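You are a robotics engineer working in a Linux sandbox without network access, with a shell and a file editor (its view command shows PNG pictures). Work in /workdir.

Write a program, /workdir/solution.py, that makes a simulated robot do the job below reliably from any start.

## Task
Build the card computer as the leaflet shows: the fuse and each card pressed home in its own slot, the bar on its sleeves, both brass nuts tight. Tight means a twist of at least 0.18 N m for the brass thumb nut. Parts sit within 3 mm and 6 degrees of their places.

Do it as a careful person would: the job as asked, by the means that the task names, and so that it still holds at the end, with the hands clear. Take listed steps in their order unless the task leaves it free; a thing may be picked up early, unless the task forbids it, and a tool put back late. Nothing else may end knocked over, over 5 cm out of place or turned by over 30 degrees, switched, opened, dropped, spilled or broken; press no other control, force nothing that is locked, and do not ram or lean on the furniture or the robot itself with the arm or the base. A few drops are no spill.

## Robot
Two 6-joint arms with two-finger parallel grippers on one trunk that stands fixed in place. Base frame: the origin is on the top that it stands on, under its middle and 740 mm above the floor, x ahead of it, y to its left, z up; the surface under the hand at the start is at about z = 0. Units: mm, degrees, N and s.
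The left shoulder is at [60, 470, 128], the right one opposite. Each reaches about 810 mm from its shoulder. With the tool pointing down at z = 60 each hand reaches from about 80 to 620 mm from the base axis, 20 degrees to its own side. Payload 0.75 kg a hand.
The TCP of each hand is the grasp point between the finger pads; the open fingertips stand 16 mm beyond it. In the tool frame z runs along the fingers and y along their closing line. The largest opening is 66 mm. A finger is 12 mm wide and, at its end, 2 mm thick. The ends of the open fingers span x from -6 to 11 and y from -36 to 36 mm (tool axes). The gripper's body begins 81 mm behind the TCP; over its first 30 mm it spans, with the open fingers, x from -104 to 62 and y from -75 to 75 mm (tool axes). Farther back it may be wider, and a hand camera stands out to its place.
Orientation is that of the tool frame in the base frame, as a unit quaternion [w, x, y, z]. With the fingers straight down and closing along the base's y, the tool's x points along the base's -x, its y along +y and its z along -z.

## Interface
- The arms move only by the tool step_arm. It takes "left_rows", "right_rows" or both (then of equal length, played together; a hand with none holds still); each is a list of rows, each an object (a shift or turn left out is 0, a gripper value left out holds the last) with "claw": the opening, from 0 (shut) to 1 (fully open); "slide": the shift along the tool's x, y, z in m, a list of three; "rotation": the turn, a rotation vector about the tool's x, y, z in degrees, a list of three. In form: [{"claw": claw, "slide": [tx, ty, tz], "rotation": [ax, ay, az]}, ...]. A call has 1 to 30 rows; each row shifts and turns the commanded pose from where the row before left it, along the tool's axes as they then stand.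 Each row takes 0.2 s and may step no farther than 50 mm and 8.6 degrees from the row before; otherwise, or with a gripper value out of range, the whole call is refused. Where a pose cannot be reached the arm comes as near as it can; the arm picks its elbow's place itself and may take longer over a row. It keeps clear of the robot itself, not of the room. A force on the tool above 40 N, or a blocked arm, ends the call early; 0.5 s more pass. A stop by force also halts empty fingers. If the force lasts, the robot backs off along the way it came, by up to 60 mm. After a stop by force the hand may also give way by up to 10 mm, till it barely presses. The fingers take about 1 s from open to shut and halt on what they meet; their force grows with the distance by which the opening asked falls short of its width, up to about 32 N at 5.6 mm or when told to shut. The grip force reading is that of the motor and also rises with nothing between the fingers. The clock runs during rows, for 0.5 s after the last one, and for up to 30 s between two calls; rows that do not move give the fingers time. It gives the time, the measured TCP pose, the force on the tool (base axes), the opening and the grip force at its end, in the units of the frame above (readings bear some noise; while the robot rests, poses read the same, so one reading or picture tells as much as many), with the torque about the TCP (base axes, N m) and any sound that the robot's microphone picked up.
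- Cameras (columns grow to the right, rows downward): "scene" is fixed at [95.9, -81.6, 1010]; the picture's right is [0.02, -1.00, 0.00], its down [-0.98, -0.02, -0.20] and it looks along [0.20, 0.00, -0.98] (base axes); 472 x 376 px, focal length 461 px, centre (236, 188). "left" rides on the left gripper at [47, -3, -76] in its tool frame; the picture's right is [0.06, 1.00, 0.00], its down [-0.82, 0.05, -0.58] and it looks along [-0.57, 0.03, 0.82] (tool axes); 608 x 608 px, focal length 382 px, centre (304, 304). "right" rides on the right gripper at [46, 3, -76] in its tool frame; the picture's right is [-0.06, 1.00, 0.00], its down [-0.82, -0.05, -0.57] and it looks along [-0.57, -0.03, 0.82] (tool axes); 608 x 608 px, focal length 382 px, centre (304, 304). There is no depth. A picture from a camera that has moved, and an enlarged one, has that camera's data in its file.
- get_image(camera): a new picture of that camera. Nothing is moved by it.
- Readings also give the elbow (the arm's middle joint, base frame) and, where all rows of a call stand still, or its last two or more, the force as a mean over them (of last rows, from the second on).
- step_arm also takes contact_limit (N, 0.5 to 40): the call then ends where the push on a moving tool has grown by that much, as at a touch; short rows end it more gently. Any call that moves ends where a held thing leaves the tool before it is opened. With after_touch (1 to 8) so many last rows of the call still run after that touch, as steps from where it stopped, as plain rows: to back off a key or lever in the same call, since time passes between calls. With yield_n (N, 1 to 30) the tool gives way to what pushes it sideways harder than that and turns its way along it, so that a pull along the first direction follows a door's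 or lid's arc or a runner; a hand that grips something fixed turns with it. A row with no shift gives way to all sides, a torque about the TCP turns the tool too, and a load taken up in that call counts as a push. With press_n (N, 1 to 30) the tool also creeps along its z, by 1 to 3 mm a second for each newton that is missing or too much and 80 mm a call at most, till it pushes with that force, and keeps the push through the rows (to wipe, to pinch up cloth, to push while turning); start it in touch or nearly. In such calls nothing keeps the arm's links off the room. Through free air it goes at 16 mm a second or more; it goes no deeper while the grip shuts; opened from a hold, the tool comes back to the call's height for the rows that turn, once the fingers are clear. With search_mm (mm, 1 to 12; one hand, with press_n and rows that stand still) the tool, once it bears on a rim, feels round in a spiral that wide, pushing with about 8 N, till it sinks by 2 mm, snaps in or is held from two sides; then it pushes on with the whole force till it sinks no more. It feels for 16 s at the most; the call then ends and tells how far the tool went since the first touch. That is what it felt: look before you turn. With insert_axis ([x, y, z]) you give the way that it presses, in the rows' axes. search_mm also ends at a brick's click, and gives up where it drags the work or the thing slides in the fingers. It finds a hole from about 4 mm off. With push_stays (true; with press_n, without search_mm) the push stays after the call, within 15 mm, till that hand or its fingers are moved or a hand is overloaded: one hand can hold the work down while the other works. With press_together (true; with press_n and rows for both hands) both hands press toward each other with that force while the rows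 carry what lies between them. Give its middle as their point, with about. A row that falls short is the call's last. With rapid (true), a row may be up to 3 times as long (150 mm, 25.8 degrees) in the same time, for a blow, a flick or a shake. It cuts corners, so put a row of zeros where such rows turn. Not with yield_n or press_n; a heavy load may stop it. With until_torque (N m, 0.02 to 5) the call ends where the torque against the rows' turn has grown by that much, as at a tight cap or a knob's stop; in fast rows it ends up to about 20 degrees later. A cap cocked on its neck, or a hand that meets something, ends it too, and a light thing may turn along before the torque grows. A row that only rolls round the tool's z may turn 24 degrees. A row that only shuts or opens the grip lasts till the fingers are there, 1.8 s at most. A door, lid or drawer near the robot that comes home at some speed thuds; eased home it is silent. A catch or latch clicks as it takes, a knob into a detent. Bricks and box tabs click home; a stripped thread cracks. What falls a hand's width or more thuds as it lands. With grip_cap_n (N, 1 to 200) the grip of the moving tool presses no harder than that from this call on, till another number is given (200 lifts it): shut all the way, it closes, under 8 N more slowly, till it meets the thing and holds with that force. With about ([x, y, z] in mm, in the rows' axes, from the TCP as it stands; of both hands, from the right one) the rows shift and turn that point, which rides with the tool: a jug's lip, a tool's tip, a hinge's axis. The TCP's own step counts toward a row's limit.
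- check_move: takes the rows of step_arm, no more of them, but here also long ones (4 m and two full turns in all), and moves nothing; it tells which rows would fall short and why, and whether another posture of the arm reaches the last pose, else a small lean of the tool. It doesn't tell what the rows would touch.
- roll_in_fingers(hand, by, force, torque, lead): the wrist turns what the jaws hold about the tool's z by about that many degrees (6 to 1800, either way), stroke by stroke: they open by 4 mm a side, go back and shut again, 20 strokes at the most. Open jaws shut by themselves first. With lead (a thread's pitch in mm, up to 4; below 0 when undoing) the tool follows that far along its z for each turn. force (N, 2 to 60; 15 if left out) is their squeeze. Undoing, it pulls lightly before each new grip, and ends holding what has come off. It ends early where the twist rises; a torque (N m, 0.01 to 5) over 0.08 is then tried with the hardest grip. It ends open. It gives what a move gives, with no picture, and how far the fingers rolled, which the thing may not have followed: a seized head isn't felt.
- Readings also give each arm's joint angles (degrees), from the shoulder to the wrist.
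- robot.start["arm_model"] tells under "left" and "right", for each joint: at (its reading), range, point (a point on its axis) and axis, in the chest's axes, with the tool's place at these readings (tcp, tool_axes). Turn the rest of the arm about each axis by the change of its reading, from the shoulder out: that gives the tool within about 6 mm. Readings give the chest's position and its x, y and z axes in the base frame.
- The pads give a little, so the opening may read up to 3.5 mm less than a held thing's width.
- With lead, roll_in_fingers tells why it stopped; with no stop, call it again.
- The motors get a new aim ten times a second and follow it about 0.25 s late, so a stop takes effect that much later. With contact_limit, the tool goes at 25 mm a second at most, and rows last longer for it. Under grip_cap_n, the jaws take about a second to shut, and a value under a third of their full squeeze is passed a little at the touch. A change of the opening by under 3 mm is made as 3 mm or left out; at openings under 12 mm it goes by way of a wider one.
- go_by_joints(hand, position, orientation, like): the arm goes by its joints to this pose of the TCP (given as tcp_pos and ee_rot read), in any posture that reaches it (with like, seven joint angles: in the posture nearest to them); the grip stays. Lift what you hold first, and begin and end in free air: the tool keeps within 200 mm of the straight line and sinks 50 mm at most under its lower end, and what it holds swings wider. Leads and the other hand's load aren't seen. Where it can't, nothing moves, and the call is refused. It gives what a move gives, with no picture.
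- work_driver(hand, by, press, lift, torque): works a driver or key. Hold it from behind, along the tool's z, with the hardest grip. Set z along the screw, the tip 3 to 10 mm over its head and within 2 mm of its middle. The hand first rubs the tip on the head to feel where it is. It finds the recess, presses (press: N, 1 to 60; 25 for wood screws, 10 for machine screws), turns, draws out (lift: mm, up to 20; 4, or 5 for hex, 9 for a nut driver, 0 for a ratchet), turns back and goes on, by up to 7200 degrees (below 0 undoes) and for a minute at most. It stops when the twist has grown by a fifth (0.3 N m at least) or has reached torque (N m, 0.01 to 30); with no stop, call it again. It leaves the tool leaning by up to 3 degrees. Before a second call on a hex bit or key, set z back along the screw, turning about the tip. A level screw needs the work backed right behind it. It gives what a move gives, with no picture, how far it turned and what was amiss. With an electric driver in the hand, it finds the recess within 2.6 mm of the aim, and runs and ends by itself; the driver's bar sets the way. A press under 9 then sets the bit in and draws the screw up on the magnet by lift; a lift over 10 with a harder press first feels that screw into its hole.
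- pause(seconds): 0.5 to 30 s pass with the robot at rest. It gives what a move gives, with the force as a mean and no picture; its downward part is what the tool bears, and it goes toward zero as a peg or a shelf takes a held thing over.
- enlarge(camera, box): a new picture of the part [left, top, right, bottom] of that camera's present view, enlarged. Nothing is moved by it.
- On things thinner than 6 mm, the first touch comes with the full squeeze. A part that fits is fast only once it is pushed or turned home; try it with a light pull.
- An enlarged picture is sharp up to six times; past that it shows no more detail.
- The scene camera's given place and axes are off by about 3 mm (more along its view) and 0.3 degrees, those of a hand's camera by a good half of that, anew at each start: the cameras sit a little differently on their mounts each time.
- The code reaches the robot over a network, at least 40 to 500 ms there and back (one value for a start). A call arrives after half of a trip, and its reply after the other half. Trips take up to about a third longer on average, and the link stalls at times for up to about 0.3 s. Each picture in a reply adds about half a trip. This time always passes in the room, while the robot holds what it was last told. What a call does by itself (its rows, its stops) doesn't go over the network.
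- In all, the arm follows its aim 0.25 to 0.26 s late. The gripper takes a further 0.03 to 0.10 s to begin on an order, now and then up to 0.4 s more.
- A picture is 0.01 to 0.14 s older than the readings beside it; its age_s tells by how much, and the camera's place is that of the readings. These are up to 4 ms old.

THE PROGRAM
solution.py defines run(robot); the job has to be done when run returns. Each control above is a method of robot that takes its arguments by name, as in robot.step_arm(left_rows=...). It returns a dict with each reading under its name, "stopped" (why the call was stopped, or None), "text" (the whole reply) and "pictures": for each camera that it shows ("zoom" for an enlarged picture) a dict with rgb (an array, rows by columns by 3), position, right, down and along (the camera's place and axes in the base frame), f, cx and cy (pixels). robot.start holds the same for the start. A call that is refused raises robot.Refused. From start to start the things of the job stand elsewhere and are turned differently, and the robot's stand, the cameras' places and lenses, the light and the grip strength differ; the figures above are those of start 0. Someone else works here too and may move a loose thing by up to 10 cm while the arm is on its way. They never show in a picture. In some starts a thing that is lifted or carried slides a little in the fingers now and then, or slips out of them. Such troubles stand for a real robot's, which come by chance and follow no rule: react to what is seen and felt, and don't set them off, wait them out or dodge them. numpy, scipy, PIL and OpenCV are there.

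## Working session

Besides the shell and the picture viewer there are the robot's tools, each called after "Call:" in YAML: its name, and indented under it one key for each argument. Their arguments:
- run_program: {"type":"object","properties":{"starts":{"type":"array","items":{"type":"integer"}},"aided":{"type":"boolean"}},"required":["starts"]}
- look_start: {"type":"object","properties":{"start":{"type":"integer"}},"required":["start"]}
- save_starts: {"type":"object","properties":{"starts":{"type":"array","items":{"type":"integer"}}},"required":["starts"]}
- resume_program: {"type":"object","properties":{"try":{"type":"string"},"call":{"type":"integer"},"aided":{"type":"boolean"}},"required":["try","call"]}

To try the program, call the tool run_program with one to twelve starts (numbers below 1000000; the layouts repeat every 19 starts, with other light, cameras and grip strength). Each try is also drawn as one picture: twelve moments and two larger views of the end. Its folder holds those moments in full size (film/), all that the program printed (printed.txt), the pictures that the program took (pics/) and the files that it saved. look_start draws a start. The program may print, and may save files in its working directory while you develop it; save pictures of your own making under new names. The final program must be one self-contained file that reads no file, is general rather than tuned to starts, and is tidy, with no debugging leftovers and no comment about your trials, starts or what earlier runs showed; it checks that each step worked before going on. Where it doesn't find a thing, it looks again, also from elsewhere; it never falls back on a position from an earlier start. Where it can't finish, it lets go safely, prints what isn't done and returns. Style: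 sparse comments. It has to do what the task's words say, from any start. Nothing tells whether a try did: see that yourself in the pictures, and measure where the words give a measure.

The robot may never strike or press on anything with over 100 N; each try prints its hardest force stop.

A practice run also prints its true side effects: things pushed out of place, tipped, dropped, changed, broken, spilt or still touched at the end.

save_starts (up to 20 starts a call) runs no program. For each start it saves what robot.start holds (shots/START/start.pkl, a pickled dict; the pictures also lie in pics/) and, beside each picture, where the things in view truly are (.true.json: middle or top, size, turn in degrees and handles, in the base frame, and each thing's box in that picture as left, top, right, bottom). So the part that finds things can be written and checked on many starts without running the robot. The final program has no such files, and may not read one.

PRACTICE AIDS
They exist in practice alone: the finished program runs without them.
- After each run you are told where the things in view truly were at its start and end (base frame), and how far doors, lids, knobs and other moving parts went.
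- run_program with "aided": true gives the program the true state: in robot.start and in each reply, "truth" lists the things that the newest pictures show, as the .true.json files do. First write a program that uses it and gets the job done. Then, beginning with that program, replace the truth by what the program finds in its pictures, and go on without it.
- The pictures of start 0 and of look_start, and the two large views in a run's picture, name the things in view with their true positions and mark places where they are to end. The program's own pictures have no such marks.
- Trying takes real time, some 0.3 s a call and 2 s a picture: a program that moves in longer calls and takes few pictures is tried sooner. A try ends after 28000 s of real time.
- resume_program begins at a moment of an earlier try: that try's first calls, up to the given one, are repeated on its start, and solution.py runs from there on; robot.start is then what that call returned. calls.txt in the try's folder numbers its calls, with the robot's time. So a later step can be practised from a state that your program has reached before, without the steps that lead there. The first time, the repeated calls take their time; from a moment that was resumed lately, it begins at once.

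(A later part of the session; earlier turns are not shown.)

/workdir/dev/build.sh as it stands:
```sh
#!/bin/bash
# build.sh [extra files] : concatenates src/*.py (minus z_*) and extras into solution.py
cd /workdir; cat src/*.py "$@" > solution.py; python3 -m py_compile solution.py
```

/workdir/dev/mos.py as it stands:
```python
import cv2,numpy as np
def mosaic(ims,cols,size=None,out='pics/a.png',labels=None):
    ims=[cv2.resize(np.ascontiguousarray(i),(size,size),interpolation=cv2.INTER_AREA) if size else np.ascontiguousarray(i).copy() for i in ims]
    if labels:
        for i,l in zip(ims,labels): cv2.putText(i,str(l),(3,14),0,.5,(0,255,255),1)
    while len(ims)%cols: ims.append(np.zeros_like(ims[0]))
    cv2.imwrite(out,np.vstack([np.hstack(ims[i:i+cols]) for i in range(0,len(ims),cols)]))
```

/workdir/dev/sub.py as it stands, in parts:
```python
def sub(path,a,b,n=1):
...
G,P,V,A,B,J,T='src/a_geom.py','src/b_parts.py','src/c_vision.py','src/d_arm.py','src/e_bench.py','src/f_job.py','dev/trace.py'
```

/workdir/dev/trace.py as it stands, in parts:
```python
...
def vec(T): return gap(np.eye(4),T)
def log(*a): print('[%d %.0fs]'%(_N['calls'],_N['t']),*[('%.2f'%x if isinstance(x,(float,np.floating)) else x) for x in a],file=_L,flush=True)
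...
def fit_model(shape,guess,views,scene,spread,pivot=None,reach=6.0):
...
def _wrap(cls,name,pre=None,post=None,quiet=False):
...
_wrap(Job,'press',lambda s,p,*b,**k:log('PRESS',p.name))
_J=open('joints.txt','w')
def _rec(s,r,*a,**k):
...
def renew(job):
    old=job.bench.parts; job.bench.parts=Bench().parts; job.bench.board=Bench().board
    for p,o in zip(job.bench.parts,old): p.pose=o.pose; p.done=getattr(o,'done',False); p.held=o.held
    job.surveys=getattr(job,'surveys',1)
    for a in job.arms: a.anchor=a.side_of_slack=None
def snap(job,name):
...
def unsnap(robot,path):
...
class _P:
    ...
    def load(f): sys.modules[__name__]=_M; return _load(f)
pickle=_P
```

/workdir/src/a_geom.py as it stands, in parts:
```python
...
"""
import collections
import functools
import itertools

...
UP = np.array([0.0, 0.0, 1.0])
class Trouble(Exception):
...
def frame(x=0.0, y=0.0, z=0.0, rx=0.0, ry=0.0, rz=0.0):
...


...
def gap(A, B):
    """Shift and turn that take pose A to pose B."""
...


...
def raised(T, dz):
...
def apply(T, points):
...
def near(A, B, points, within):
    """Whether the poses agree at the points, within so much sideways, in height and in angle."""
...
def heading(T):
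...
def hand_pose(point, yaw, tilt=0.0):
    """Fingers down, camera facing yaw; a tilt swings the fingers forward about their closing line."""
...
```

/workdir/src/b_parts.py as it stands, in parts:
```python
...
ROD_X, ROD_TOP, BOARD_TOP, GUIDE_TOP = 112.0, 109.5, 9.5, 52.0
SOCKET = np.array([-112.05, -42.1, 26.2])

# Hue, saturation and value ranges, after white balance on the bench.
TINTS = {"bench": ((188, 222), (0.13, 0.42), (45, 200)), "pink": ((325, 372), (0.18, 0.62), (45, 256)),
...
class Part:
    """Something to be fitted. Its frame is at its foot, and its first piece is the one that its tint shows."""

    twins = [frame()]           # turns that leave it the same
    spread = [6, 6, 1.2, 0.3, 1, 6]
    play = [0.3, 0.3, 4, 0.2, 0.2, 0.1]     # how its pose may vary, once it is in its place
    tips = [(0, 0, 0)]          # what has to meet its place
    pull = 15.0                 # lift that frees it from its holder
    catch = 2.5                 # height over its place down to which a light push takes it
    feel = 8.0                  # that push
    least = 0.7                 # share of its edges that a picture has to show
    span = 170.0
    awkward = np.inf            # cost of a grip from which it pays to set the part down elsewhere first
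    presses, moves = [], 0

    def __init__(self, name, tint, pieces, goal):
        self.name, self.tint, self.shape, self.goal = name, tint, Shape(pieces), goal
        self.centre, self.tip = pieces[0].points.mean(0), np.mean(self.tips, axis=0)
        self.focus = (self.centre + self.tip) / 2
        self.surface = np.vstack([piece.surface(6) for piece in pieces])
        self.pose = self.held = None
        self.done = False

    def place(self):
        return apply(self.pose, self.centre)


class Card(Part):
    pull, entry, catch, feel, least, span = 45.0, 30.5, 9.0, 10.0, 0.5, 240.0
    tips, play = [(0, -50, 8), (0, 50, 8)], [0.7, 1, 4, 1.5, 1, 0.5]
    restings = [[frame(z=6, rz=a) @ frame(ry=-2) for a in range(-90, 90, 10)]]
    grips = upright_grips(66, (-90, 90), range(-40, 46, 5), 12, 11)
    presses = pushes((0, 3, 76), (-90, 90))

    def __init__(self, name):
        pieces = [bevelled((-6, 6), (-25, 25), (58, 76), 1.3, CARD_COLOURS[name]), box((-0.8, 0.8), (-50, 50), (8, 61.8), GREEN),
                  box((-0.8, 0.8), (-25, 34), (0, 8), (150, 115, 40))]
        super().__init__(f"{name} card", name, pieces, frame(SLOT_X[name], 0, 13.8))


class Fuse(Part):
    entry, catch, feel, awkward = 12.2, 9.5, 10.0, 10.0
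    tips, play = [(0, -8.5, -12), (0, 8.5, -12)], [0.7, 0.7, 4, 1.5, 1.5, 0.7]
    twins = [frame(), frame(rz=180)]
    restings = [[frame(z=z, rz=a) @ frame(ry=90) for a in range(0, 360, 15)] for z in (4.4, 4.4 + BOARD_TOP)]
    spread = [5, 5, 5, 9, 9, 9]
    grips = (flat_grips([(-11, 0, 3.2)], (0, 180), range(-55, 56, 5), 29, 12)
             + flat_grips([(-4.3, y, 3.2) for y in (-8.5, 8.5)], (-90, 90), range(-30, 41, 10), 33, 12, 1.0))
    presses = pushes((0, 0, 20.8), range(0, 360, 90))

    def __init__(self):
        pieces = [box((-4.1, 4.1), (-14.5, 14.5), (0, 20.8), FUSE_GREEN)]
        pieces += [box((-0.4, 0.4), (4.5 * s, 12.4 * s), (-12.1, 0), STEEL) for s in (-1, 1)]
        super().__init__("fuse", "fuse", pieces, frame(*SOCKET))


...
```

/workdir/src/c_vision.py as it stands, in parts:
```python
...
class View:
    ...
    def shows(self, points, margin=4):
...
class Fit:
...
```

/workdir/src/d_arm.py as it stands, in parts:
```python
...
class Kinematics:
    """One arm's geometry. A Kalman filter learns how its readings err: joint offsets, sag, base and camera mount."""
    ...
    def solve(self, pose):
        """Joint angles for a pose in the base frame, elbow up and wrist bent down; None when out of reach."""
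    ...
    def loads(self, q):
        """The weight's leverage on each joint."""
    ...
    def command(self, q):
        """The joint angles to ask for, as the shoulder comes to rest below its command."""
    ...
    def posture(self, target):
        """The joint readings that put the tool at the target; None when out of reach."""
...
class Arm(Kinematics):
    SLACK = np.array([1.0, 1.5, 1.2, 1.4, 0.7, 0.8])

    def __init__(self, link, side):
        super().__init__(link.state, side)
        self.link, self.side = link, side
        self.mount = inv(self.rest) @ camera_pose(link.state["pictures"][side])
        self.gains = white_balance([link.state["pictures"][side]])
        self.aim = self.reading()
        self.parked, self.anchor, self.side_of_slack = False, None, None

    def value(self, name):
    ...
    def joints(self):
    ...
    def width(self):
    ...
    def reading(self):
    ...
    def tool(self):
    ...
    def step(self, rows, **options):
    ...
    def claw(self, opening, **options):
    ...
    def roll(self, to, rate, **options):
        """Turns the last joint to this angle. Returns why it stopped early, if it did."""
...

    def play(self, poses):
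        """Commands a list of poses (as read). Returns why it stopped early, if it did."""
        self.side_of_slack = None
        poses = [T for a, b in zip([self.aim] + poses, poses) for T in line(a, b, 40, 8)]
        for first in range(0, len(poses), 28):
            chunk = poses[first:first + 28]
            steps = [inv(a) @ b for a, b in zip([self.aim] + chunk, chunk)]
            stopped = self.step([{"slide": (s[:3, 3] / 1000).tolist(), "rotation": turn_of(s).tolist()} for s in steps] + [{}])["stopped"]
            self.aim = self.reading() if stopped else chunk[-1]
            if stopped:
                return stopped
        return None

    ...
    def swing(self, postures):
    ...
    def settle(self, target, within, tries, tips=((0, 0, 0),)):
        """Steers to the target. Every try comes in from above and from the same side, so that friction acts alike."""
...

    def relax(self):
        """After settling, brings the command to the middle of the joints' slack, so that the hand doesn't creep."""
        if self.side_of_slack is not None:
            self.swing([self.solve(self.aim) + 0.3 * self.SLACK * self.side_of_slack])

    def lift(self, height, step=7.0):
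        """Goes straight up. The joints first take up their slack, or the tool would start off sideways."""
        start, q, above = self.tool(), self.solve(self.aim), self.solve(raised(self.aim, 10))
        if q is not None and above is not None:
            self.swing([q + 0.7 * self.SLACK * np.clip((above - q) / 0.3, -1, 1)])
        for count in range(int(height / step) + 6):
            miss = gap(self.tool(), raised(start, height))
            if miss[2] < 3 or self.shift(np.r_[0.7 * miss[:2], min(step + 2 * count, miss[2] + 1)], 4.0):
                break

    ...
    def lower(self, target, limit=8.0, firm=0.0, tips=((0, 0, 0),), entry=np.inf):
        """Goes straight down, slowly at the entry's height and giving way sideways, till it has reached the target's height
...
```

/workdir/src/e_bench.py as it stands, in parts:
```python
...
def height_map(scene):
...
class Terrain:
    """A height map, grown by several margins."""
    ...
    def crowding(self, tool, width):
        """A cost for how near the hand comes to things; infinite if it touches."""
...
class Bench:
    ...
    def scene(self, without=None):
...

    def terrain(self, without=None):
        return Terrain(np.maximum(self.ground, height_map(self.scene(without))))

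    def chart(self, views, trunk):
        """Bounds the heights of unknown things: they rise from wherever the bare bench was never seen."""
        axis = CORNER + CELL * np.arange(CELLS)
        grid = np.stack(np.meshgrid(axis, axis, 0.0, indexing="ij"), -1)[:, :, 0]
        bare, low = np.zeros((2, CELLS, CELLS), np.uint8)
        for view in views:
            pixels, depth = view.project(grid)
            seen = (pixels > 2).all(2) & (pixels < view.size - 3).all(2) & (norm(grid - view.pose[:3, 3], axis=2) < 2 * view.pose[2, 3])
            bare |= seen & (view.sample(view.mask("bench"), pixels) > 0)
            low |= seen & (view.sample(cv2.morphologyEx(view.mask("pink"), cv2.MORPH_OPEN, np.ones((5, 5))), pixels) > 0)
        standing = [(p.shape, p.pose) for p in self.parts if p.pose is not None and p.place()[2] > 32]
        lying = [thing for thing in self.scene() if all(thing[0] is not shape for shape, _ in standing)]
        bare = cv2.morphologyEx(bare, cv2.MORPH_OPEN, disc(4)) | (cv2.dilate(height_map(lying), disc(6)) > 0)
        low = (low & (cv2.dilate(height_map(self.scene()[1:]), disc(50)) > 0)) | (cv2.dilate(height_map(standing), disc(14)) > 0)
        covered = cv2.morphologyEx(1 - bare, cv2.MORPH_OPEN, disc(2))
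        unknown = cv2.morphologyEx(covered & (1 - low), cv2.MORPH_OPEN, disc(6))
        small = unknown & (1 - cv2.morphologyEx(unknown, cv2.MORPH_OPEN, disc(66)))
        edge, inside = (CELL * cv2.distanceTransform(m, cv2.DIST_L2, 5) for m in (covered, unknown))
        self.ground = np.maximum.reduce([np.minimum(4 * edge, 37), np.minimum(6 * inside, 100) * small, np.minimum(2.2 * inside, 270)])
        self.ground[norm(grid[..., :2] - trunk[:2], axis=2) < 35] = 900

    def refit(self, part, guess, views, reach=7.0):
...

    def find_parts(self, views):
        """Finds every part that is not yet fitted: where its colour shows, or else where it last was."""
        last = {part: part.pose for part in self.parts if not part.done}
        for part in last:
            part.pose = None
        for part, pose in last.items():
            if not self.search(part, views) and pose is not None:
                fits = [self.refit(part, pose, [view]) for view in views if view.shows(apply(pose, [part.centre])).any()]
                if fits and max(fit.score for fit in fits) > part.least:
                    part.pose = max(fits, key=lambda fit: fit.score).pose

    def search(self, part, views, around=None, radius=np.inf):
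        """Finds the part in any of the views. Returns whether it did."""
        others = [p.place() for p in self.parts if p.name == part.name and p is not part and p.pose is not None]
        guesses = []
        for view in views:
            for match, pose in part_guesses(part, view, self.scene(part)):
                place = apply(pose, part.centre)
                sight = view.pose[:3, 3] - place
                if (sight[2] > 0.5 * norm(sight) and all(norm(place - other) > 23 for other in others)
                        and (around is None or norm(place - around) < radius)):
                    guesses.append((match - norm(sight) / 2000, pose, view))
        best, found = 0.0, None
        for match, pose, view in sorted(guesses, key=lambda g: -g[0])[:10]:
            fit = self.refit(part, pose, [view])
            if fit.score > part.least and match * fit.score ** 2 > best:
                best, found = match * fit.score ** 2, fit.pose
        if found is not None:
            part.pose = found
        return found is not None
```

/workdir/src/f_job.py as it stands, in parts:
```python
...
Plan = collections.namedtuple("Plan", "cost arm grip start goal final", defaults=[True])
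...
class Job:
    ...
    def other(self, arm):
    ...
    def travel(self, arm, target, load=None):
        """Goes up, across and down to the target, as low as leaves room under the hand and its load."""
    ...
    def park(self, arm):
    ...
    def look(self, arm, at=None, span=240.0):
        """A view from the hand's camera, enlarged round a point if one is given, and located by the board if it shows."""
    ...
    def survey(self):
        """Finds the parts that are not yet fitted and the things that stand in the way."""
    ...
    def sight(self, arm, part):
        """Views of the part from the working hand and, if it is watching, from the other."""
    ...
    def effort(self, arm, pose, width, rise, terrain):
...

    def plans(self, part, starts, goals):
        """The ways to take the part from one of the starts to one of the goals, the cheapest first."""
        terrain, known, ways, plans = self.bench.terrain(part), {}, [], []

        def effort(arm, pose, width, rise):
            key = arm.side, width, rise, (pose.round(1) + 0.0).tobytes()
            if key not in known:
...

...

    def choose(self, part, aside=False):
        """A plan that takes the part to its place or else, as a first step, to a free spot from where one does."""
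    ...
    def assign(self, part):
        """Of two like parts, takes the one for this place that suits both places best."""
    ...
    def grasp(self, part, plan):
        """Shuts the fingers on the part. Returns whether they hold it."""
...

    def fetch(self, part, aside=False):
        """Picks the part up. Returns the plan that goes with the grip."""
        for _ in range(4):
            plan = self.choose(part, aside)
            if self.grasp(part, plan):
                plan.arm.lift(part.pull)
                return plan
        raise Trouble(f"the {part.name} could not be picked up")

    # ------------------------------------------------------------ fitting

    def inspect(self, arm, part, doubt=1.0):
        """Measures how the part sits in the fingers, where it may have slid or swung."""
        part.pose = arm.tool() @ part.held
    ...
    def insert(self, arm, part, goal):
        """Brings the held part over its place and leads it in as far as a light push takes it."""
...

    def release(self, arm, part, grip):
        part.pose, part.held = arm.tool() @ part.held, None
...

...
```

```bash
cd /workdir; cat dev/lib.py | head -30; cat > dev/k5.py <<'E'
from lib import *
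import glob,pickle
st=pickle.load(open('/workdir/shots/2/start.pkl','rb'))
for side,name in ((0,'right'),(1,'left')):
    K=Kinematics(st,name); X=[];Y=[]
    for f in glob.glob('/workdir/runs/0[12]*/joints.txt'):
        try: d=np.loadtxt(f,ndmin=2)
        except: continue
        if d.shape[1]<24 or '_start2/' not in f: continue
        for r in d:
            if r[1]==side and not r[2] and norm(r[15:18])<12: X.append(K.loads(r[9:15])); Y.append(r[3:9]-r[9:15])
    X=np.array(X);Y=np.array(Y); print(name,len(X),'loads zero',K.loads(K.zero).round(3))
    for j in range(6):
        A=np.c_[np.ones(len(X)),X[:,j]] if 0<j<5 else np.ones((len(X),1)); c=np.linalg.lstsq(A,Y[:,j],rcond=None)[0]; res=Y[:,j]-A@c
        print(j,c.round(2),'at zero %.2f'%(c[0]+(c[1]*K.loads(K.zero)[j] if len(c)>1 else 0)),'range',X[:,j].min().round(2),X[:,j].max().round(2),'res pct',np.percentile(res,[5,25,50,75,95]).round(2))
E
cd dev; python3 k5.py
```

```text
import glob,pickle,sys,time
for f in sorted(glob.glob('/workdir/src/*.py')): exec(compile(open(f).read(),f,'exec'))
from mos import mosaic
np.set_printoptions(precision=2,suppress=True,linewidth=170)
def cam_of(p):
    T=np.eye(4); T[:3,:3]=Rotation.from_matrix(np.array([p['right'],p['down'],p['along']]).T).as_matrix(); T[:3,3]=p['position']; return T
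def tool_of(r,s):
    T=np.eye(4); q=r[s+'_ee_rot']; T[:3,:3]=Rotation.from_quat([q[1],q[2],q[3],q[0]]).as_matrix(); T[:3,3]=r[s+'_tcp_pos']; return T
def vec(T): return gap(np.eye(4),T)
def logview(p,W=np.eye(4)):
    C=cam_of(p); s=p['cam']
    return View(p,W@C,[(finger_blind(p['r'][s+'_gripper_width']),inv(C)@tool_of(p['r'],s))])
def overlay(view,items,scene=(),gamma=.8,blind=False):
    im=np.ascontiguousarray((255*(view.rgb[:,:,::-1]/255)**gamma).astype(np.uint8))
    if blind:
        g=np.mgrid[0:608:6,0:608:6].reshape(2,-1).T.astype(float); ok=view.shows(view.pose[:3,3]+view.rays(g)*300,-1)
        for u,v in g[~ok].astype(int): im[v,u]=(0,0,255)
    for k,(sh,T) in enumerate(items):
        e,_,P,ac,st=expected_edges(view,sh,T,[i for j,i in enumerate(items) if j!=k]+list(scene))
        if not len(e): continue
        fo,s=edge_candidates(view,P,ac,st,1.2); px,d=view.project(P); good=((abs(fo)<np.maximum(.45*view.f/d,1.3)[:,None])&(s>.15)).any(1)
        for q,a,g in zip(px,ac,good):
            t=a[::-1]*[1,-1]*1.2; cv2.line(im,tuple(np.round((q-t)*16).astype(int)),tuple(np.round((q+t)*16).astype(int)),(0,255,255) if g else (255,0,255),1,cv2.LINE_AA,4)
    return im
class Fake:
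    def __init__(s,start): s.start=start
def offline(start,board):
    d=pickle.load(open(f'/workdir/shots/{start}/start.pkl','rb')); link=Link(Fake(d)); arms={s:Arm(link,s) for s in('left','right')}
    for s,a in arms.items(): a.world=frame(-board[0],-board[1],0); a.find_fingers(d['pictures'][s])
    return link,arms
right 671 loads zero [ 0.    0.5   0.37  0.   -0.    0.  ]
0 [-0.12] at zero -0.12 range 0.0 0.0 res pct [-0.32 -0.11 -0.    0.12  0.3 ]
1 [ 0.77 -1.71] at zero -0.09 range 0.03 0.91 res pct [-1.69 -0.85  0.37  0.73  1.13]
2 [-0.25  0.78] at zero 0.04 range 0.23 0.41 res pct [-0.88 -0.39  0.    0.41  0.86]
3 [0.43 6.48] at zero 0.43 range -0.04 0.05 res pct [-0.71 -0.24  0.02  0.25  0.62]
4 [-0.12 -3.57] at zero -0.11 range -0.04 0.04 res pct [-0.59 -0.22  0.01  0.23  0.57]
5 [-0.28] at zero -0.28 range 0.0 0.0 res pct [-0.65 -0.22  0.02  0.25  0.58]
left 197 loads zero [ 0.    0.46  0.37  0.   -0.    0.  ]
0 [-0.26] at zero -0.26 range 0.0 0.0 res pct [-0.73 -0.13  0.12  0.22  0.36]
1 [ 0.08 -1.44] at zero -0.58 range 0.06 0.81 res pct [-1.49 -0.44  0.15  0.67  0.93]
2 [-0.17  0.93] at zero 0.18 range 0.35 0.41 res pct [-0.99 -0.32  0.04  0.37  0.72]
3 [  0.91 -15.78] at zero 0.91 range -0.03 0.03 res pct [-0.5  -0.2  -0.03  0.21  0.54]
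4 [ 0.02 -5.14] at zero 0.02 range -0.01 0.03 res pct [-0.54 -0.26 -0.04  0.21  0.69]
5 [-0.37] at zero -0.37 range 0.0 0.0 res pct [-0.69 -0.26  0.07  0.28  0.51]
```

```bash
cd /workdir/dev; cat sub.py; python3 - <<'E'
from sub import *
s=open(A).read()
a=s.index('    def relax(self):'); b=s.index('    def lift(self')
s=s[:a]+'''    def hover(self, target):
        """Commands the target, with nearly enough added to overcome friction, so that the hand creeps there and stays."""
        goal, now = self.posture(target), self.posture(self.tool())
        if goal is None or now is None:
            raise Trouble(f"the {self.side} arm cannot reach its target")
        q = self.solve(self.reading()) + goal - now
        self.swing([self.command(q) + np.clip(2.5 * (goal - now), -self.FRICTION, self.FRICTION)])

'''+s[b:]
s=s.replace('''    SLACK = np.array([1.0, 1.5, 1.2, 1.4, 0.7, 0.8])
''','''    FRICTION = np.array([0.25, 1.1, 0.7, 0.5, 0.45, 0])     # how far each joint trails its command
    SLACK = np.array([1.0, 1.5, 1.2, 1.4, 0.7, 0.8])        # a move that surely takes that up
''')
s=s.replace('''    def play(self, poses):''','''    def twist(self, last):
        """Turns the last joint on toward this angle, and slowly once it meets resistance. Returns whether it met the full twist."""
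        while self.roll(last, 12, until_torque=0.2) and self.width() > 10:
            twists = []
            while self.joints()[5] < last - 4 and (len(twists) < 10 or max(twists[-4:]) > 0.15):
                self.roll(self.solve(self.aim)[5] + 4, 12)
                twists.append(self.value("wrist_torque")[2])
                if len(twists) > 1 and min(twists[-2:]) > TWIST:
                    return True
            if self.joints()[5] > last - 8:
                break
        return False

    def play(self, poses):''')
open(A,'w').write(s)

sub(P,'''SOCKET = np.array([-112.05, -42.1, 26.2])
''','''SOCKET = np.array([-112.05, -42.1, 26.2])
TWIST = 0.29        # N m as read: the 0.18 asked for, the wrist's friction and a margin
''')
sub(P,'''    presses, moves = [], 0
''','''    home = 1.8                  # height over its place that counts as there
    presses, moves = [], 0
''')
sub(P,'''        self.pose = self.held = None
''','''        self.pose = self.held = self.plan = None
''')
sub(P,'''    def place(self):
        return apply(self.pose, self.centre)
''','''    def place(self):
        return apply(self.pose, self.centre)

    def height(self):
        return self.pose[2, 3] - self.goal[2, 3]

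    def entered(self):
        """Whether it is in line with its place and partly or wholly in."""
        return any(near(self.pose, self.goal @ twin, self.tips, (3.5, self.entry, 12)) for twin in self.twins)

    def in_hand(self):
        return self.held is not None and self.plan.arm.width() > self.plan.grip.width - 5
''')
sub(P,'pull, entry, catch, feel, least, span = 45.0, 30.5, 9.0, 10.0, 0.5, 240.0','pull, entry, catch, feel, least, span, home = 45.0, 30.5, 9.0, 10.0, 0.5, 240.0, 0.9')
sub(P,'entry, catch, feel, awkward = 12.2, 9.5, 10.0, 10.0','entry, catch, feel, awkward, home = 12.2, 9.5, 10.0, 10.0, 0.9')

sub(B,'''    def terrain(self, without=None):
        return Terrain(np.maximum(self.ground, height_map(self.scene(without))))
''','''    def terrain(self, without=None, later=False):
        """What stands about now and, if asked, what will by the time that the part left out is fitted."""
        coming = [(p.shape, p.goal) for p in self.parts[:self.parts.index(without)]] if later else []
        return Terrain(np.maximum(self.ground, height_map(self.scene(without) + coming)))
''')
sub(B,'''        """Finds every part that is not yet fitted: where its colour shows, or else where it last was."""
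        last = {part: part.pose for part in self.parts if not part.done}
        for part in last:
            part.pose = None
        for part, pose in last.items():
            if not self.search(part, views) and pose is not None:
                fits = [self.refit(part, pose, [view]) for view in views if view.shows(apply(pose, [part.centre])).any()]
                if fits and max(fit.score for fit in fits) > part.least:
                    part.pose = max(fits, key=lambda fit: fit.score).pose
''','''        """Finds every part that is not yet fitted: in its place, where its colour shows, or else where it last was."""
        last = {part: (part.pose, part.pose is not None and part.entered()) for part in self.parts if not part.done}
        for part in last:
            part.pose = None
        for part, (pose, entered) in last.items():
            if not (entered and self.recall(part, pose, views, part.play)) and not self.search(part, views) and pose is not None:
                self.recall(part, pose, views, part.spread)

    def recall(self, part, pose, views, spread):
        """Finds the part near this pose. Returns whether it did."""
        fits = [fit_model(part.shape, pose, [view], self.scene(part), spread, pose @ frame(*part.centre), 7)
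                for view in views if view.shows(apply(pose, [part.centre])).any()]
        best = max(fits + [Fit(None)], key=lambda fit: fit.score)
        if best.score > part.least:
            part.pose = best.pose
        return best.score > part.least
''')

sub(J,'''    def plans(self, part, starts, goals):
        """The ways to take the part from one of the starts to one of the goals, the cheapest first."""
        terrain, known, ways, plans = self.bench.terrain(part), {}, [], []
''','''    def plans(self, part, starts, goals):
        """The ways to take the part from one of the starts to one of the goals, the cheapest first."""
        terrain, known, ways, plans = self.bench.terrain(part, later=len(starts) > 1), {}, [], []
''')
s=open(J).read()
a=s.index('    def fetch(self, part'); b=s.index('    # ------------------------------------------------------------ fitting')
s=s[:a]+'''    def fetch(self, part, aside=False):
        """Picks the part up. Returns the plan that goes with the grip."""
        for _ in range(4):
            part.plan = plan = self.choose(part, aside)
            if self.grasp(part, plan):
                part.plan = plan._replace(start=part.pose)
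                plan.arm.lift(part.entry + 12 if part.entered() else part.pull)
                if not part.in_hand():
                    raise Trouble(f"the {part.name} slipped out")
                return plan
        raise Trouble(f"the {part.name} could not be picked up")

'''+s[b:]
a=s.index('    def release(self')
s=s[:a]+'''    def release(self, part):
        arm = part.plan.arm
        part.pose, part.held = arm.tool() @ part.held, None
        arm.claw(part.plan.grip.width + 10)
        arm.lift(30, 10)

    def set_down(self, part, pose):
        arm = part.plan.arm
        self.travel(arm, raised(pose, part.pull + 10) @ inv(part.held), part)
        with contextlib.suppress(Trouble):
            self.inspect(arm, part)
        target = pose @ inv(part.held)
        arm.settle(raised(target, part.pull - 3), (2, 6, 2), 3)
        arm.lower(raised(target, -4), limit=6)
        self.release(part)
        part.pose, part.moves = pose, part.moves + 1

    def is_home(self, arm, part):
        """Whether the pictures show the part down in its place."""
        views = self.sight(arm, part)
        for chosen in [views] + [[view] for view in views[::-1]]:
            fit = fit_model(part.shape, part.pose, chosen, self.bench.scene(part), part.play, part.pose @ frame(*part.tip), 9)
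            if fit.score > part.least - 0.1:
                part.pose = fit.pose
                return part.height() < part.home
        raise Trouble(f"the {part.name} doesn't show in its place")

    def press(self, part):
        """Pushes the part home with the fingertips. Returns the arm that did."""
        terrain = self.bench.terrain(part)
        cost, arm, way = min(((way.cost + self.effort(arm, part.pose @ way.pose, 0, 30, terrain), arm, way)
                              for arm in self.arms for way in part.presses), key=lambda option: option[0])
        if cost == np.inf:
            raise Trouble(f"the {part.name} is out of reach")
        if norm(self.other(arm).tool()[:3, 3] - part.place()) < 150:
            self.park(self.other(arm))
        self.travel(arm, raised(part.pose @ way.pose, 30))
        arm.claw(0)
        self.look(arm)
        arm.settle(raised(part.pose @ way.pose, 9), (1.0, 4, 1.5), 5)
        arm.lower(raised(part.pose @ way.pose, 1))
        arm.lower(raised(part.pose, -part.height()) @ way.pose, limit=36, firm=28)
        arm.lift(30, 10)
        arm.claw(40)
        return arm

    def free_roll(self, arm, part, point):
        """The widest span of the last joint over which the hand clears everything, round the angle that it has."""
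        terrain, now = self.bench.terrain(part), arm.joints()[5]
        pose, ends = hand_pose(point, heading(arm.tool()) + 180), []
        for way in (-10, 10):
            end = now
            while abs(end + way) < 160 and terrain.crowding(pose @ frame(rz=end + way - now), 40) < np.inf:
                end += way
            ends.append(np.clip(end, -148, 148))
        return ends

    def screw(self, arm, part):
        """Turns the nut down in strokes until it is tight."""
        point = part.goal[:3, 3] + 21 * UP
        first, last = self.free_roll(arm, part, point)
        arm.hover(raised(arm.tool(), -3))
        for _ in range(int(6000 / max(last - first, 90))):
            if not part.in_hand():
                raise Trouble("the fingers lost the nut")
            if arm.twist(last):
                return
            arm.claw(40)
            arm.roll(first, 22)
            target = hand_pose(point, heading(arm.tool()) + 180)
            arm.hover(target)
            if not near(arm.tool(), target, [(0, 0, 10)], (2.5, 3.2, 2)):
                arm.claw(66)
                arm.settle(target, (1.5, 2.5, 1.5), 5)
                arm.hover(target)
            arm.claw(0)
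        raise Trouble("the nut doesn't come tight")

    def carry(self, part):
        """Takes the part to its place and lets go of it there. Returns the arm that did."""
        if isinstance(part, Nut) and part.entered():
            plan = part.plan = self.choose(part)
            if not self.grasp(part, plan):
                raise Trouble("the nut could not be gripped")
        else:
            self.assign(part)
            while not (plan := self.fetch(part)).final:
                self.set_down(part, plan.goal)
            self.insert(plan.arm, part, plan.goal)
        if part.presses:
            plan.arm.lower(plan.goal @ inv(part.held), 32, 24, apply(part.held, part.tips))
        if isinstance(part, Nut):
            self.screw(plan.arm, part)
        self.release(part)
        part.pose = plan.goal
        return plan.arm

    def install(self, part):
        if part.entered() and part.presses:
            arm = self.press(part)
        elif part.entered() and part.height() < part.home and not isinstance(part, Nut):
            return
        else:
            arm = self.carry(part)
        for _ in range(3 * bool(part.presses)):
            if self.is_home(arm, part):
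                return
            arm = self.press(part)
        if not self.is_home(arm, part):
            raise Trouble(f"the {part.name} doesn't go home")

    # ------------------------------------------------------------ the whole job

    def move_aside(self, part):
        self.set_down(part, self.fetch(part, aside=True).goal)

    def let_go(self, part):
        """Leaves a held part where it is safe, in its place or where it was taken from, and frees the hands."""
        if part.in_hand():
            part.pose = part.plan.arm.tool() @ part.held
            if part.entered() and part.height() < part.catch:
                self.release(part)
            else:
                part.plan.arm.lift(part.entry + 12)
                self.set_down(part, part.plan.start)
        part.held = None
        for arm in self.arms:
            if not arm.parked:
                arm.claw(min(arm.width() + 10, 66))
                arm.lift(30, 10)

    def persist(self, step, part):
        """Does a step with the part. After any trouble it lets go, looks round anew and starts over."""
        for attempt in range(6):
            try:
                if attempt or part.pose is None:
                    self.let_go(part)
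                    self.survey()
                if part.pose is None:
                    raise Trouble(f"the {part.name} cannot be found")
                return step(part)
            except Trouble as trouble:
                print(f"Trouble: {trouble}.")
        raise Trouble(f"the {part.name} was given up")

    def build(self):
        self.survey()
        for part in self.bench.parts:
            if part.awkward < np.inf and part.pose is not None and all(abs(part.place()[:2]) < (128, 68)):
                self.persist(self.move_aside, part)     # the cards would shut it in
        for part in self.bench.parts:
            self.persist(self.install, part)
            part.done = True

    def withdraw(self):
        for part in self.bench.parts:
            if part.held is not None:
                with contextlib.suppress(Trouble):
                    self.let_go(part)
        for arm in self.arms:
            with contextlib.suppress(Trouble):
                self.park(arm)


def run(robot):
    job = Job(robot)
    try:
        job.build()
    except Trouble as trouble:
        print(f"Stopped: {trouble}.")
    job.withdraw()
    left = [part.name for part in job.bench.parts if not part.done]
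    print("Not done: " + ", ".join(left) + "." if left else "The computer is built.")
'''
open(J,'w').write(s)
sub(G,'import collections\n','import collections\nimport contextlib\n')
sub(T,"p.held=o.held","p.held=o.held; p.plan=getattr(o,'plan',None); p.moves=o.moves")
sub(T,"_J=open(","_wrap(Arm,'hover',None,lambda s,r,T:log('  hover',gap(s.tool(),T)[:3]))\n_wrap(Job,'free_roll',None,lambda s,r,*a:log('  free roll',r))\n_wrap(Job,'let_go',lambda s,p:log('LET GO',p.name,p.in_hand()))\n_wrap(Job,'set_down',lambda s,p,T:log('SET DOWN',p.name,vec(T)))\n_wrap(Job,'is_home',None,lambda s,r,a,p:log('  home',r,'%.1f'%p.height()))\n_wrap(Job,'screw',lambda s,*a:log('SCREW'))\n_wrap(Job,'install')\n_wrap(Job,'move_aside')\n_J=open(")
E
cat > e14.py <<'E'
def run(robot):
  try:
    job=unsnap(robot,'026_start2/job_m.pkl'); P=job.bench.parts; part=P[10]; arm=job.arms[0]
    part.plan=Plan(0,arm,part.grips[0],part.pose,part.goal)
    job.screw(arm,part); snap(job,'t')
    job.release(part); part.pose=part.goal; job.is_home(arm,part); part.done=True
    job.persist(job.install,P[11]); snap(job,'u')
    job.withdraw()
  except Exception: log(traceback.format_exc()[-600:])
E
cd ..; dev/build.sh dev/trace.py dev/e14.py
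```

```text
def sub(path,a,b,n=1):
    path='/workdir/'+path; s=open(path).read(); assert s.count(a)>=1,(path,a)
    if n==1: assert s.count(a)==1,(path,a,s.count(a))
    open(path,'w').write(s.replace(a,b))
G,P,V,A,B,J,T='src/a_geom.py','src/b_parts.py','src/c_vision.py','src/d_arm.py','src/e_bench.py','src/f_job.py','dev/trace.py'Traceback (most recent call last):
  File "<stdin>", line 2, in <module>
FileNotFoundError: [Errno 2] No such file or directory: 'src/d_arm.py'
```

Call:
resume_program:
  try: "026_start2"
  call: 613

```text
start 2: the program ran to its end; ended at 1052 s after 0 calls; force stops 0; side effects: cc nut is still touched; picture: runs/031_start2/film.png
truly, at the start (base frame, mm): holding bar middle [286.0, -262.0, 18.0], turned -98.0 degrees; spacer sleeve middle [436.0, 133.0, 46.0], turned 79.0 degrees; spacer sleeve middle [427.0, 88.0, 46.0], turned 79.0 degrees; processor card middle [289.0, 90.0, 44.0], turned -102.0 degrees; memory card middle [195.0, 110.0, 44.0], turned -102.0 degrees; program card middle [352.0, 78.0, 44.0], turned -102.0 degrees; video card middle [226.0, 103.0, 44.0], turned -102.0 degrees; sound card middle [320.0, 84.0, 44.0], turned -102.0 degrees; serial card middle [258.0, 97.0, 44.0], turned -102.0 degrees; green blade fuse middle [217.0, -183.0, 4.0], turned 0.0 degrees; brass thumb nut middle [134.0, -161.0, 7.0], turned 100.0 degrees; brass thumb nut middle [161.0, -51.0, 7.0], turned -51.0 degrees; black thumb nut middle [335.0, 371.0, 79.0], turned -90.0 degrees; burnt regulator module middle [290.0, 462.0, 29.0], turned -90.0 degrees; red scrap tray middle [405.0, 483.0, 14.0], turned -90.0 degrees; pink bar rest middle [286.0, -262.0, 7.0], turned -98.0 degrees
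truly, at the end (base frame, mm): holding bar middle [340.0, -97.0, 94.0], turned -90.0 degrees; spacer sleeve middle [228.0, -97.0, 50.0], turned -60.0 degrees; spacer sleeve middle [452.0, -98.0, 50.0], turned 130.0 degrees; processor card middle [288.0, 89.0, 44.0], turned -102.0 degrees; memory card middle [194.0, 109.0, 44.0], turned -102.0 degrees; program card middle [351.0, 76.0, 44.0], turned -102.0 degrees; video card middle [356.0, -97.0, 52.0], turned -90.0 degrees; sound card middle [388.0, -97.0, 52.0], turned -90.0 degrees; serial card middle [420.0, -97.0, 52.0], turned -90.0 degrees; green blade fuse middle [217.0, -183.0, 4.0], turned 0.0 degrees; brass thumb nut middle [452.0, -97.0, 111.0], turned -157.0 degrees; brass thumb nut middle [161.0, -51.0, 7.0], turned -51.0 degrees; computer leaflet middle [600.0, -122.0, 133.0], turned -88.0 degrees; pink peg holder middle [423.0, 83.0, 13.0], turned -101.0 degrees; pink bar rest middle [286.0, -262.0, 7.0], turned -98.0 degrees; pink card holder middle [274.0, 92.0, 18.0], turned -102.0 degrees
```

```bash
ls -t /tmp/bash_jobs.$UID/ | head -3; d=$(ls -dt /tmp/bash_jobs.$UID/* | sed -n 2p); ls -la $d; grep -l "def hover" -r /tmp/bash_jobs.$UID 2>/dev/null | head
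```

```text
dc293858372b
total 120
drwxr-xr-x  9 agent agent  4096 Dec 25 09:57 .
drwxr-xr-x 22 root  root   4096 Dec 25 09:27 ..
drwxr-xr-x  2 agent agent  4096 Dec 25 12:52 __pycache__
drwxr-xr-x  2 agent agent  4096 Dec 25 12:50 dev
drwxr-xr-x  2 agent agent  4096 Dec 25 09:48 pics
drwxr-xr-x 56 agent agent  4096 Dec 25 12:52 runs
drwxr-xr-x 40 agent agent  4096 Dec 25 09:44 shots
-rw-r--r--  1 agent agent 78190 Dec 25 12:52 solution.py
drwxr-xr-x  2 agent agent  4096 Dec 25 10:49 src
drwxr-xr-x  3 agent agent  4096 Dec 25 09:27 start0
```

```bash
cd /workdir/dev; cat > sub.py <<'E'
def sub(path,a,b,n=1):
    s=open(path).read(); assert s.count(a)>=1,(path,a)
    if n==1: assert s.count(a)==1,(path,a,s.count(a))
    open(path,'w').write(s.replace(a,b))
def cut(path,a,b,new):
    """replaces from marker a up to marker b (None = end)"""
    s=open(path).read(); i=s.index(a); j=len(s) if b is None else s.index(b,i)
    open(path,'w').write(s[:i]+new+s[j:])
G,P,V,A,B,J,T=['/workdir/'+p for p in('src/a_geom.py','src/b_parts.py','src/c_vision.py','src/d_arm.py','src/e_bench.py','src/f_job.py','dev/trace.py')]
E
cp -r ../src /tmp/src_bak1; cat > /tmp/ed1.py <<'E'
from sub import *
cut(A,'    def relax(self):','    def lift(self','''    def hover(self, target):
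        """Commands the target, with nearly enough added to overcome friction, so that the hand creeps there and stays."""
        goal, now = self.posture(target), self.posture(self.tool())
        if goal is None or now is None:
            raise Trouble(f"the {self.side} arm cannot reach its target")
        q = self.solve(self.reading()) + goal - now
        self.swing([self.command(q) + np.clip(2.5 * (goal - now), -self.FRICTION, self.FRICTION)])

''')
sub(A,'''    SLACK = np.array([1.0, 1.5, 1.2, 1.4, 0.7, 0.8])
''','''    FRICTION = np.array([0.25, 1.1, 0.7, 0.5, 0.45, 0])     # how far each joint trails its command
    SLACK = np.array([1.0, 1.5, 1.2, 1.4, 0.7, 0.8])        # a move that surely takes that up
''')
sub(A,'''    def play(self, poses):''','''    def twist(self, last):
        """Turns the last joint on toward this angle, and slowly once it meets resistance. Returns whether it met the full twist."""
        for _ in range(6):
            if self.joints()[5] > last - 8 or not self.roll(last, 12, until_torque=0.2) or self.width() < 10:
                break
            twists = []
            while self.joints()[5] < last - 4 and len(twists) < (25 if max(twists[-4:], default=0) > 0.15 else 10):
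                self.roll(self.solve(self.aim)[5] + 4, 12)
                twists.append(self.value("wrist_torque")[2])
                if len(twists) > 1 and min(twists[-2:]) > TWIST:
                    return True
        return False

    def play(self, poses):''')
sub(P,'''SOCKET = np.array([-112.05, -42.1, 26.2])
''','''SOCKET = np.array([-112.05, -42.1, 26.2])
TWIST = 0.29        # N m as read: the 0.18 asked for, the wrist's friction and a margin
''')
sub(P,'''    presses, moves = [], 0
''','''    home = 1.8                  # height over its place that counts as there
    presses, moves = [], 0
''')
sub(P,'''        self.pose = self.held = None
''','''        self.pose = self.held = self.plan = None
''')
sub(P,'''    def place(self):
        return apply(self.pose, self.centre)
''','''    def place(self):
        return apply(self.pose, self.centre)

    def height(self):
        return self.pose[2, 3] - self.goal[2, 3]

    def entered(self):
        """Whether it is in line with its place and partly or wholly in."""
        return any(near(self.pose, self.goal @ twin, self.tips, (3.5, self.entry, 12)) for twin in self.twins)

    def in_hand(self):
        return self.held is not None and self.plan.arm.width() > self.plan.grip.width - 5
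''')
sub(P,'pull, entry, catch, feel, least, span = 45.0, 30.5, 9.0, 10.0, 0.5, 240.0','pull, entry, catch, feel, least, span, home = 45.0, 30.5, 9.0, 10.0, 0.5, 240.0, 0.9')
sub(P,'entry, catch, feel, awkward = 12.2, 9.5, 10.0, 10.0','entry, catch, feel, awkward, home = 12.2, 9.5, 10.0, 10.0, 0.9')
cut(B,'    def terrain(self','    def chart(','''    def terrain(self, without=None, later=False):
        """What stands about now and, if asked, what will by the time that the part left out is fitted."""
        coming = [(p.shape, p.goal) for p in self.parts[:self.parts.index(without)]] if later else []
        return Terrain(np.maximum(self.ground, height_map(self.scene(without) + coming)))

''')
cut(B,'    def find_parts(','    def search(','''    def find_parts(self, views):
        """Finds every part that is not yet fitted: in its place, where its colour shows, or else where it last was."""
        last = {part: (part.pose, part.pose is not None and part.entered()) for part in self.parts if not part.done}
        for part in last:
            part.pose = None
        for part, (pose, entered) in last.items():
            if not (entered and self.recall(part, pose, views, part.play)) and not self.search(part, views) and pose is not None:
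                self.recall(part, pose, views, part.spread)

    def recall(self, part, pose, views, spread):
        """Finds the part near this pose. Returns whether it did."""
        fits = [fit_model(part.shape, pose, [view], self.scene(part), spread, pose @ frame(*part.centre), 7)
                for view in views if view.shows(apply(pose, [part.centre])).any()]
        best = max(fits + [Fit(None)], key=lambda fit: fit.score)
        if best.score > part.least:
            part.pose = best.pose
        return best.score > part.least

''')
sub(J,"self.bench.terrain(part), {}, [], []","self.bench.terrain(part, later=len(starts) > 1), {}, [], []")
cut(J,'    def fetch(self, part','    # ------------------------------------------------------------ fitting','''    def fetch(self, part, aside=False):
        """Picks the part up. Returns the plan that goes with the grip."""
        for _ in range(4):
            part.plan = plan = self.choose(part, aside)
            if self.grasp(part, plan):
                part.plan = plan._replace(start=part.pose)
                plan.arm.lift(part.entry + 12 if part.entered() else part.pull)
                if not part.in_hand():
                    raise Trouble(f"the {part.name} slipped out")
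                return plan
        raise Trouble(f"the {part.name} could not be picked up")

''')
cut(J,'    def release(self',None,'''    def release(self, part):
        arm = part.plan.arm
        part.pose, part.held = arm.tool() @ part.held, None
        arm.claw(part.plan.grip.width + 10)
        arm.lift(30, 10)

    def set_down(self, part, pose):
        arm = part.plan.arm
        self.travel(arm, raised(pose, part.pull + 10) @ inv(part.held), part)
        with contextlib.suppress(Trouble):
            self.inspect(arm, part)
        target = pose @ inv(part.held)
        arm.settle(raised(target, part.pull - 3), (2, 6, 2), 3)
        arm.lower(raised(target, -4), limit=6)
        self.release(part)
        part.pose, part.moves = pose, part.moves + 1

    def is_home(self, arm, part):
        """Whether the pictures show the part down in its place."""
        views = self.sight(arm, part)
        for chosen in [views] + [[view] for view in views[::-1]]:
            fit = fit_model(part.shape, part.pose, chosen, self.bench.scene(part), part.play, part.pose @ frame(*part.tip), 9)
            if fit.score > part.least - 0.1:
                part.pose = fit.pose
                return part.height() < part.home
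        raise Trouble(f"the {part.name} doesn't show in its place")

    def press(self, part):
        """Pushes the part home with the fingertips. Returns the arm that did."""
        terrain = self.bench.terrain(part)
        cost, arm, way = min(((way.cost + self.effort(arm, part.pose @ way.pose, 0, 30, terrain), arm, way)
                              for arm in self.arms for way in part.presses), key=lambda option: option[0])
        if cost == np.inf:
            raise Trouble(f"the {part.name} is out of reach")
        if norm(self.other(arm).tool()[:3, 3] - part.place()) < 150:
            self.park(self.other(arm))
        self.travel(arm, raised(part.pose @ way.pose, 30))
        arm.claw(0)
        self.look(arm)
        arm.settle(raised(part.pose @ way.pose, 9), (1.0, 4, 1.5), 5)
        arm.lower(raised(part.pose @ way.pose, 1))
        arm.lower(raised(part.pose, -part.height()) @ way.pose, limit=36, firm=28)
        arm.lift(30, 10)
        arm.claw(40)
        return arm

    def free_roll(self, arm, part, point):
        """The span of the last joint, round the angle that it has, over which the hand clears everything."""
        terrain, now = self.bench.terrain(part), arm.joints()[5]
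        pose, ends = hand_pose(point, heading(arm.tool()) + 180), []
        for way in (-10, 10):
            end = now
            while abs(end + way) < 160 and terrain.crowding(pose @ frame(rz=end + way - now), 40) < np.inf:
                end += way
            ends.append(np.clip(end, -148, 148))
        return ends

    def screw(self, arm, part):
        """Turns the nut down in strokes until it is tight."""
        point = part.goal[:3, 3] + 21 * UP
        first, last = self.free_roll(arm, part, point)
        arm.hover(raised(arm.tool(), -3))
        for _ in range(int(6000 / max(last - first, 90))):
            if not part.in_hand():
                raise Trouble("the fingers lost the nut")
            if arm.twist(last):
                return
            arm.claw(40)
            arm.roll(first, 22)
            target = hand_pose(point, heading(arm.tool()) + 180)
            arm.hover(target)
            if not near(arm.tool(), target, [(0, 0, 10)], (2.5, 3.2, 2)):
                arm.claw(66)
                arm.settle(target, (1.5, 2.5, 1.5), 5)
                arm.hover(target)
            arm.claw(0)
        raise Trouble("the nut doesn't come tight")

    def carry(self, part):
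        """Takes the part to its place and lets go of it there. Returns the arm that did."""
        if isinstance(part, Nut) and part.entered():
            plan = part.plan = self.choose(part)
            if not self.grasp(part, plan):
                raise Trouble("the nut could not be gripped")
        else:
            self.assign(part)
            while not (plan := self.fetch(part)).final:
                self.set_down(part, plan.goal)
            self.insert(plan.arm, part, plan.goal)
        if part.presses:
            plan.arm.lower(plan.goal @ inv(part.held), 32, 24, apply(part.held, part.tips))
        if isinstance(part, Nut):
            self.screw(plan.arm, part)
        self.release(part)
        part.pose = plan.goal
        return plan.arm

    def install(self, part):
        if part.entered() and part.presses:
            arm = self.press(part)
        elif part.entered() and part.height() < part.home and not isinstance(part, Nut):
            return
        else:
            arm = self.carry(part)
        for _ in range(3 * bool(part.presses)):
            if self.is_home(arm, part):
                return
            arm = self.press(part)
        if not self.is_home(arm, part):
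            raise Trouble(f"the {part.name} doesn't go home")

    # ------------------------------------------------------------ the whole job

    def move_aside(self, part):
        self.set_down(part, self.fetch(part, aside=True).goal)

    def let_go(self, part):
        """Leaves a held part where it is safe, in its place or where it was taken from, and frees the hands."""
        if part.in_hand():
            part.pose = part.plan.arm.tool() @ part.held
            if part.entered() and part.height() < part.catch:
                self.release(part)
            else:
                part.plan.arm.lift(part.entry + 12)
                self.set_down(part, part.plan.start)
        part.held = None
        for arm in self.arms:
            if not arm.parked:
                arm.claw(min(arm.width() + 10, 66))
                arm.lift(30, 10)

    def persist(self, step, part):
        """Does a step with the part. After any trouble it lets go, looks round anew and starts over."""
        for attempt in range(6):
            try:
                if attempt or part.pose is None:
                    self.let_go(part)
                    self.survey()
                if part.pose is None:
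                    raise Trouble(f"the {part.name} cannot be found")
                return step(part)
            except Trouble as trouble:
                print(f"Trouble: {trouble}.")
        raise Trouble(f"the {part.name} was given up")

    def build(self):
        self.survey()
        for part in self.bench.parts:
            if part.awkward < np.inf and part.pose is not None and all(abs(part.place()[:2]) < (128, 68)):
                self.persist(self.move_aside, part)     # the cards would shut it in
        for part in self.bench.parts:
            self.persist(self.install, part)
            part.done = True

    def withdraw(self):
        for part in self.bench.parts:
            if part.held is not None:
                with contextlib.suppress(Trouble):
                    self.let_go(part)
        for arm in self.arms:
            with contextlib.suppress(Trouble):
                self.park(arm)


def run(robot):
    job = Job(robot)
    try:
        job.build()
    except Trouble as trouble:
        print(f"Stopped: {trouble}.")
    job.withdraw()
    left = [part.name for part in job.bench.parts if not part.done]
    print("Not done: " + ", ".join(left) + "." if left else "The computer is built.")
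''')
sub(G,'import collections\n','import collections\nimport contextlib\n')
sub(T,"p.held=o.held","p.held=o.held; p.plan=getattr(o,'plan',None); p.moves=o.moves")
sub(T,"_J=open(","_wrap(Arm,'hover',None,lambda s,r,T:log('  hover',gap(s.tool(),T)[:3]))\n_wrap(Job,'free_roll',None,lambda s,r,*a:log('  free roll',r))\n_wrap(Job,'let_go',lambda s,p:log('LET GO',p.name,p.in_hand()))\n_wrap(Job,'set_down',lambda s,p,T:log('SET DOWN',p.name,vec(T)))\n_wrap(Job,'is_home',None,lambda s,r,a,p:log('  home',r,'%.1f'%p.height()))\n_wrap(Job,'screw',lambda s,*a:log('SCREW'))\n_wrap(Job,'install')\n_wrap(Job,'move_aside')\n_J=open(")
E
PYTHONPATH=. python3 /tmp/ed1.py && cat > e14.py <<'E'
def run(robot):
  try:
    job=unsnap(robot,'026_start2/job_m.pkl'); P=job.bench.parts; part=P[10]; arm=job.arms[0]
    part.plan=Plan(0,arm,part.grips[0],part.pose,part.goal)
    job.screw(arm,part); snap(job,'t')
    job.release(part); part.pose=part.goal; job.is_home(arm,part); part.done=True
    job.persist(job.install,P[11]); snap(job,'u')
    job.withdraw()
  except Exception: log(traceback.format_exc()[-600:])
E
cd ..; dev/build.sh dev/trace.py dev/e14.py && echo built
```

```text
built
```

Call:
resume_program:
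  try: "026_start2"
  call: 613

```text
start 2: the program ran to its end; ended at 1384 s after 160 calls; force stops 0; side effects: none; picture: runs/032_start2/film.png
truly, at the start (base frame, mm): holding bar middle [286.0, -262.0, 18.0], turned -98.0 degrees; spacer sleeve middle [436.0, 133.0, 46.0], turned 79.0 degrees; spacer sleeve middle [427.0, 88.0, 46.0], turned 79.0 degrees; processor card middle [289.0, 90.0, 44.0], turned -102.0 degrees; memory card middle [195.0, 110.0, 44.0], turned -102.0 degrees; program card middle [352.0, 78.0, 44.0], turned -102.0 degrees; video card middle [226.0, 103.0, 44.0], turned -102.0 degrees; sound card middle [320.0, 84.0, 44.0], turned -102.0 degrees; serial card middle [258.0, 97.0, 44.0], turned -102.0 degrees; green blade fuse middle [217.0, -183.0, 4.0], turned 0.0 degrees; brass thumb nut middle [134.0, -161.0, 7.0], turned 100.0 degrees; brass thumb nut middle [161.0, -51.0, 7.0], turned -51.0 degrees; black thumb nut middle [335.0, 371.0, 79.0], turned -90.0 degrees; burnt regulator module middle [290.0, 462.0, 29.0], turned -90.0 degrees; red scrap tray middle [405.0, 483.0, 14.0], turned -90.0 degrees; pink bar rest middle [286.0, -262.0, 7.0], turned -98.0 degrees
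truly, at the end (base frame, mm): holding bar middle [340.0, -98.0, 94.0], turned -90.0 degrees; spacer sleeve middle [228.0, -97.0, 50.0], turned -60.0 degrees; spacer sleeve middle [452.0, -98.0, 50.0], turned 130.0 degrees; processor card middle [288.0, 89.0, 44.0], turned -102.0 degrees; memory card middle [194.0, 109.0, 44.0], turned -102.0 degrees; program card middle [351.0, 76.0, 44.0], turned -102.0 degrees; video card middle [356.0, -97.0, 52.0], turned -90.0 degrees; sound card middle [388.0, -97.0, 52.0], turned -90.0 degrees; serial card middle [420.0, -97.0, 52.0], turned -90.0 degrees; green blade fuse middle [217.0, -183.0, 4.0], turned 0.0 degrees; brass thumb nut middle [452.0, -98.0, 107.0], turned -38.0 degrees; brass thumb nut middle [228.0, -98.0, 105.0], turned -131.0 degrees; black thumb nut middle [335.0, 371.0, 79.0], turned -90.0 degrees; burnt regulator module middle [290.0, 462.0, 29.0], turned -90.0 degrees; power supply cover middle [335.0, 313.0, 53.0], turned -90.0 degrees; power supply chassis middle [335.0, 313.0, 42.0], turned -90.0 degrees
```

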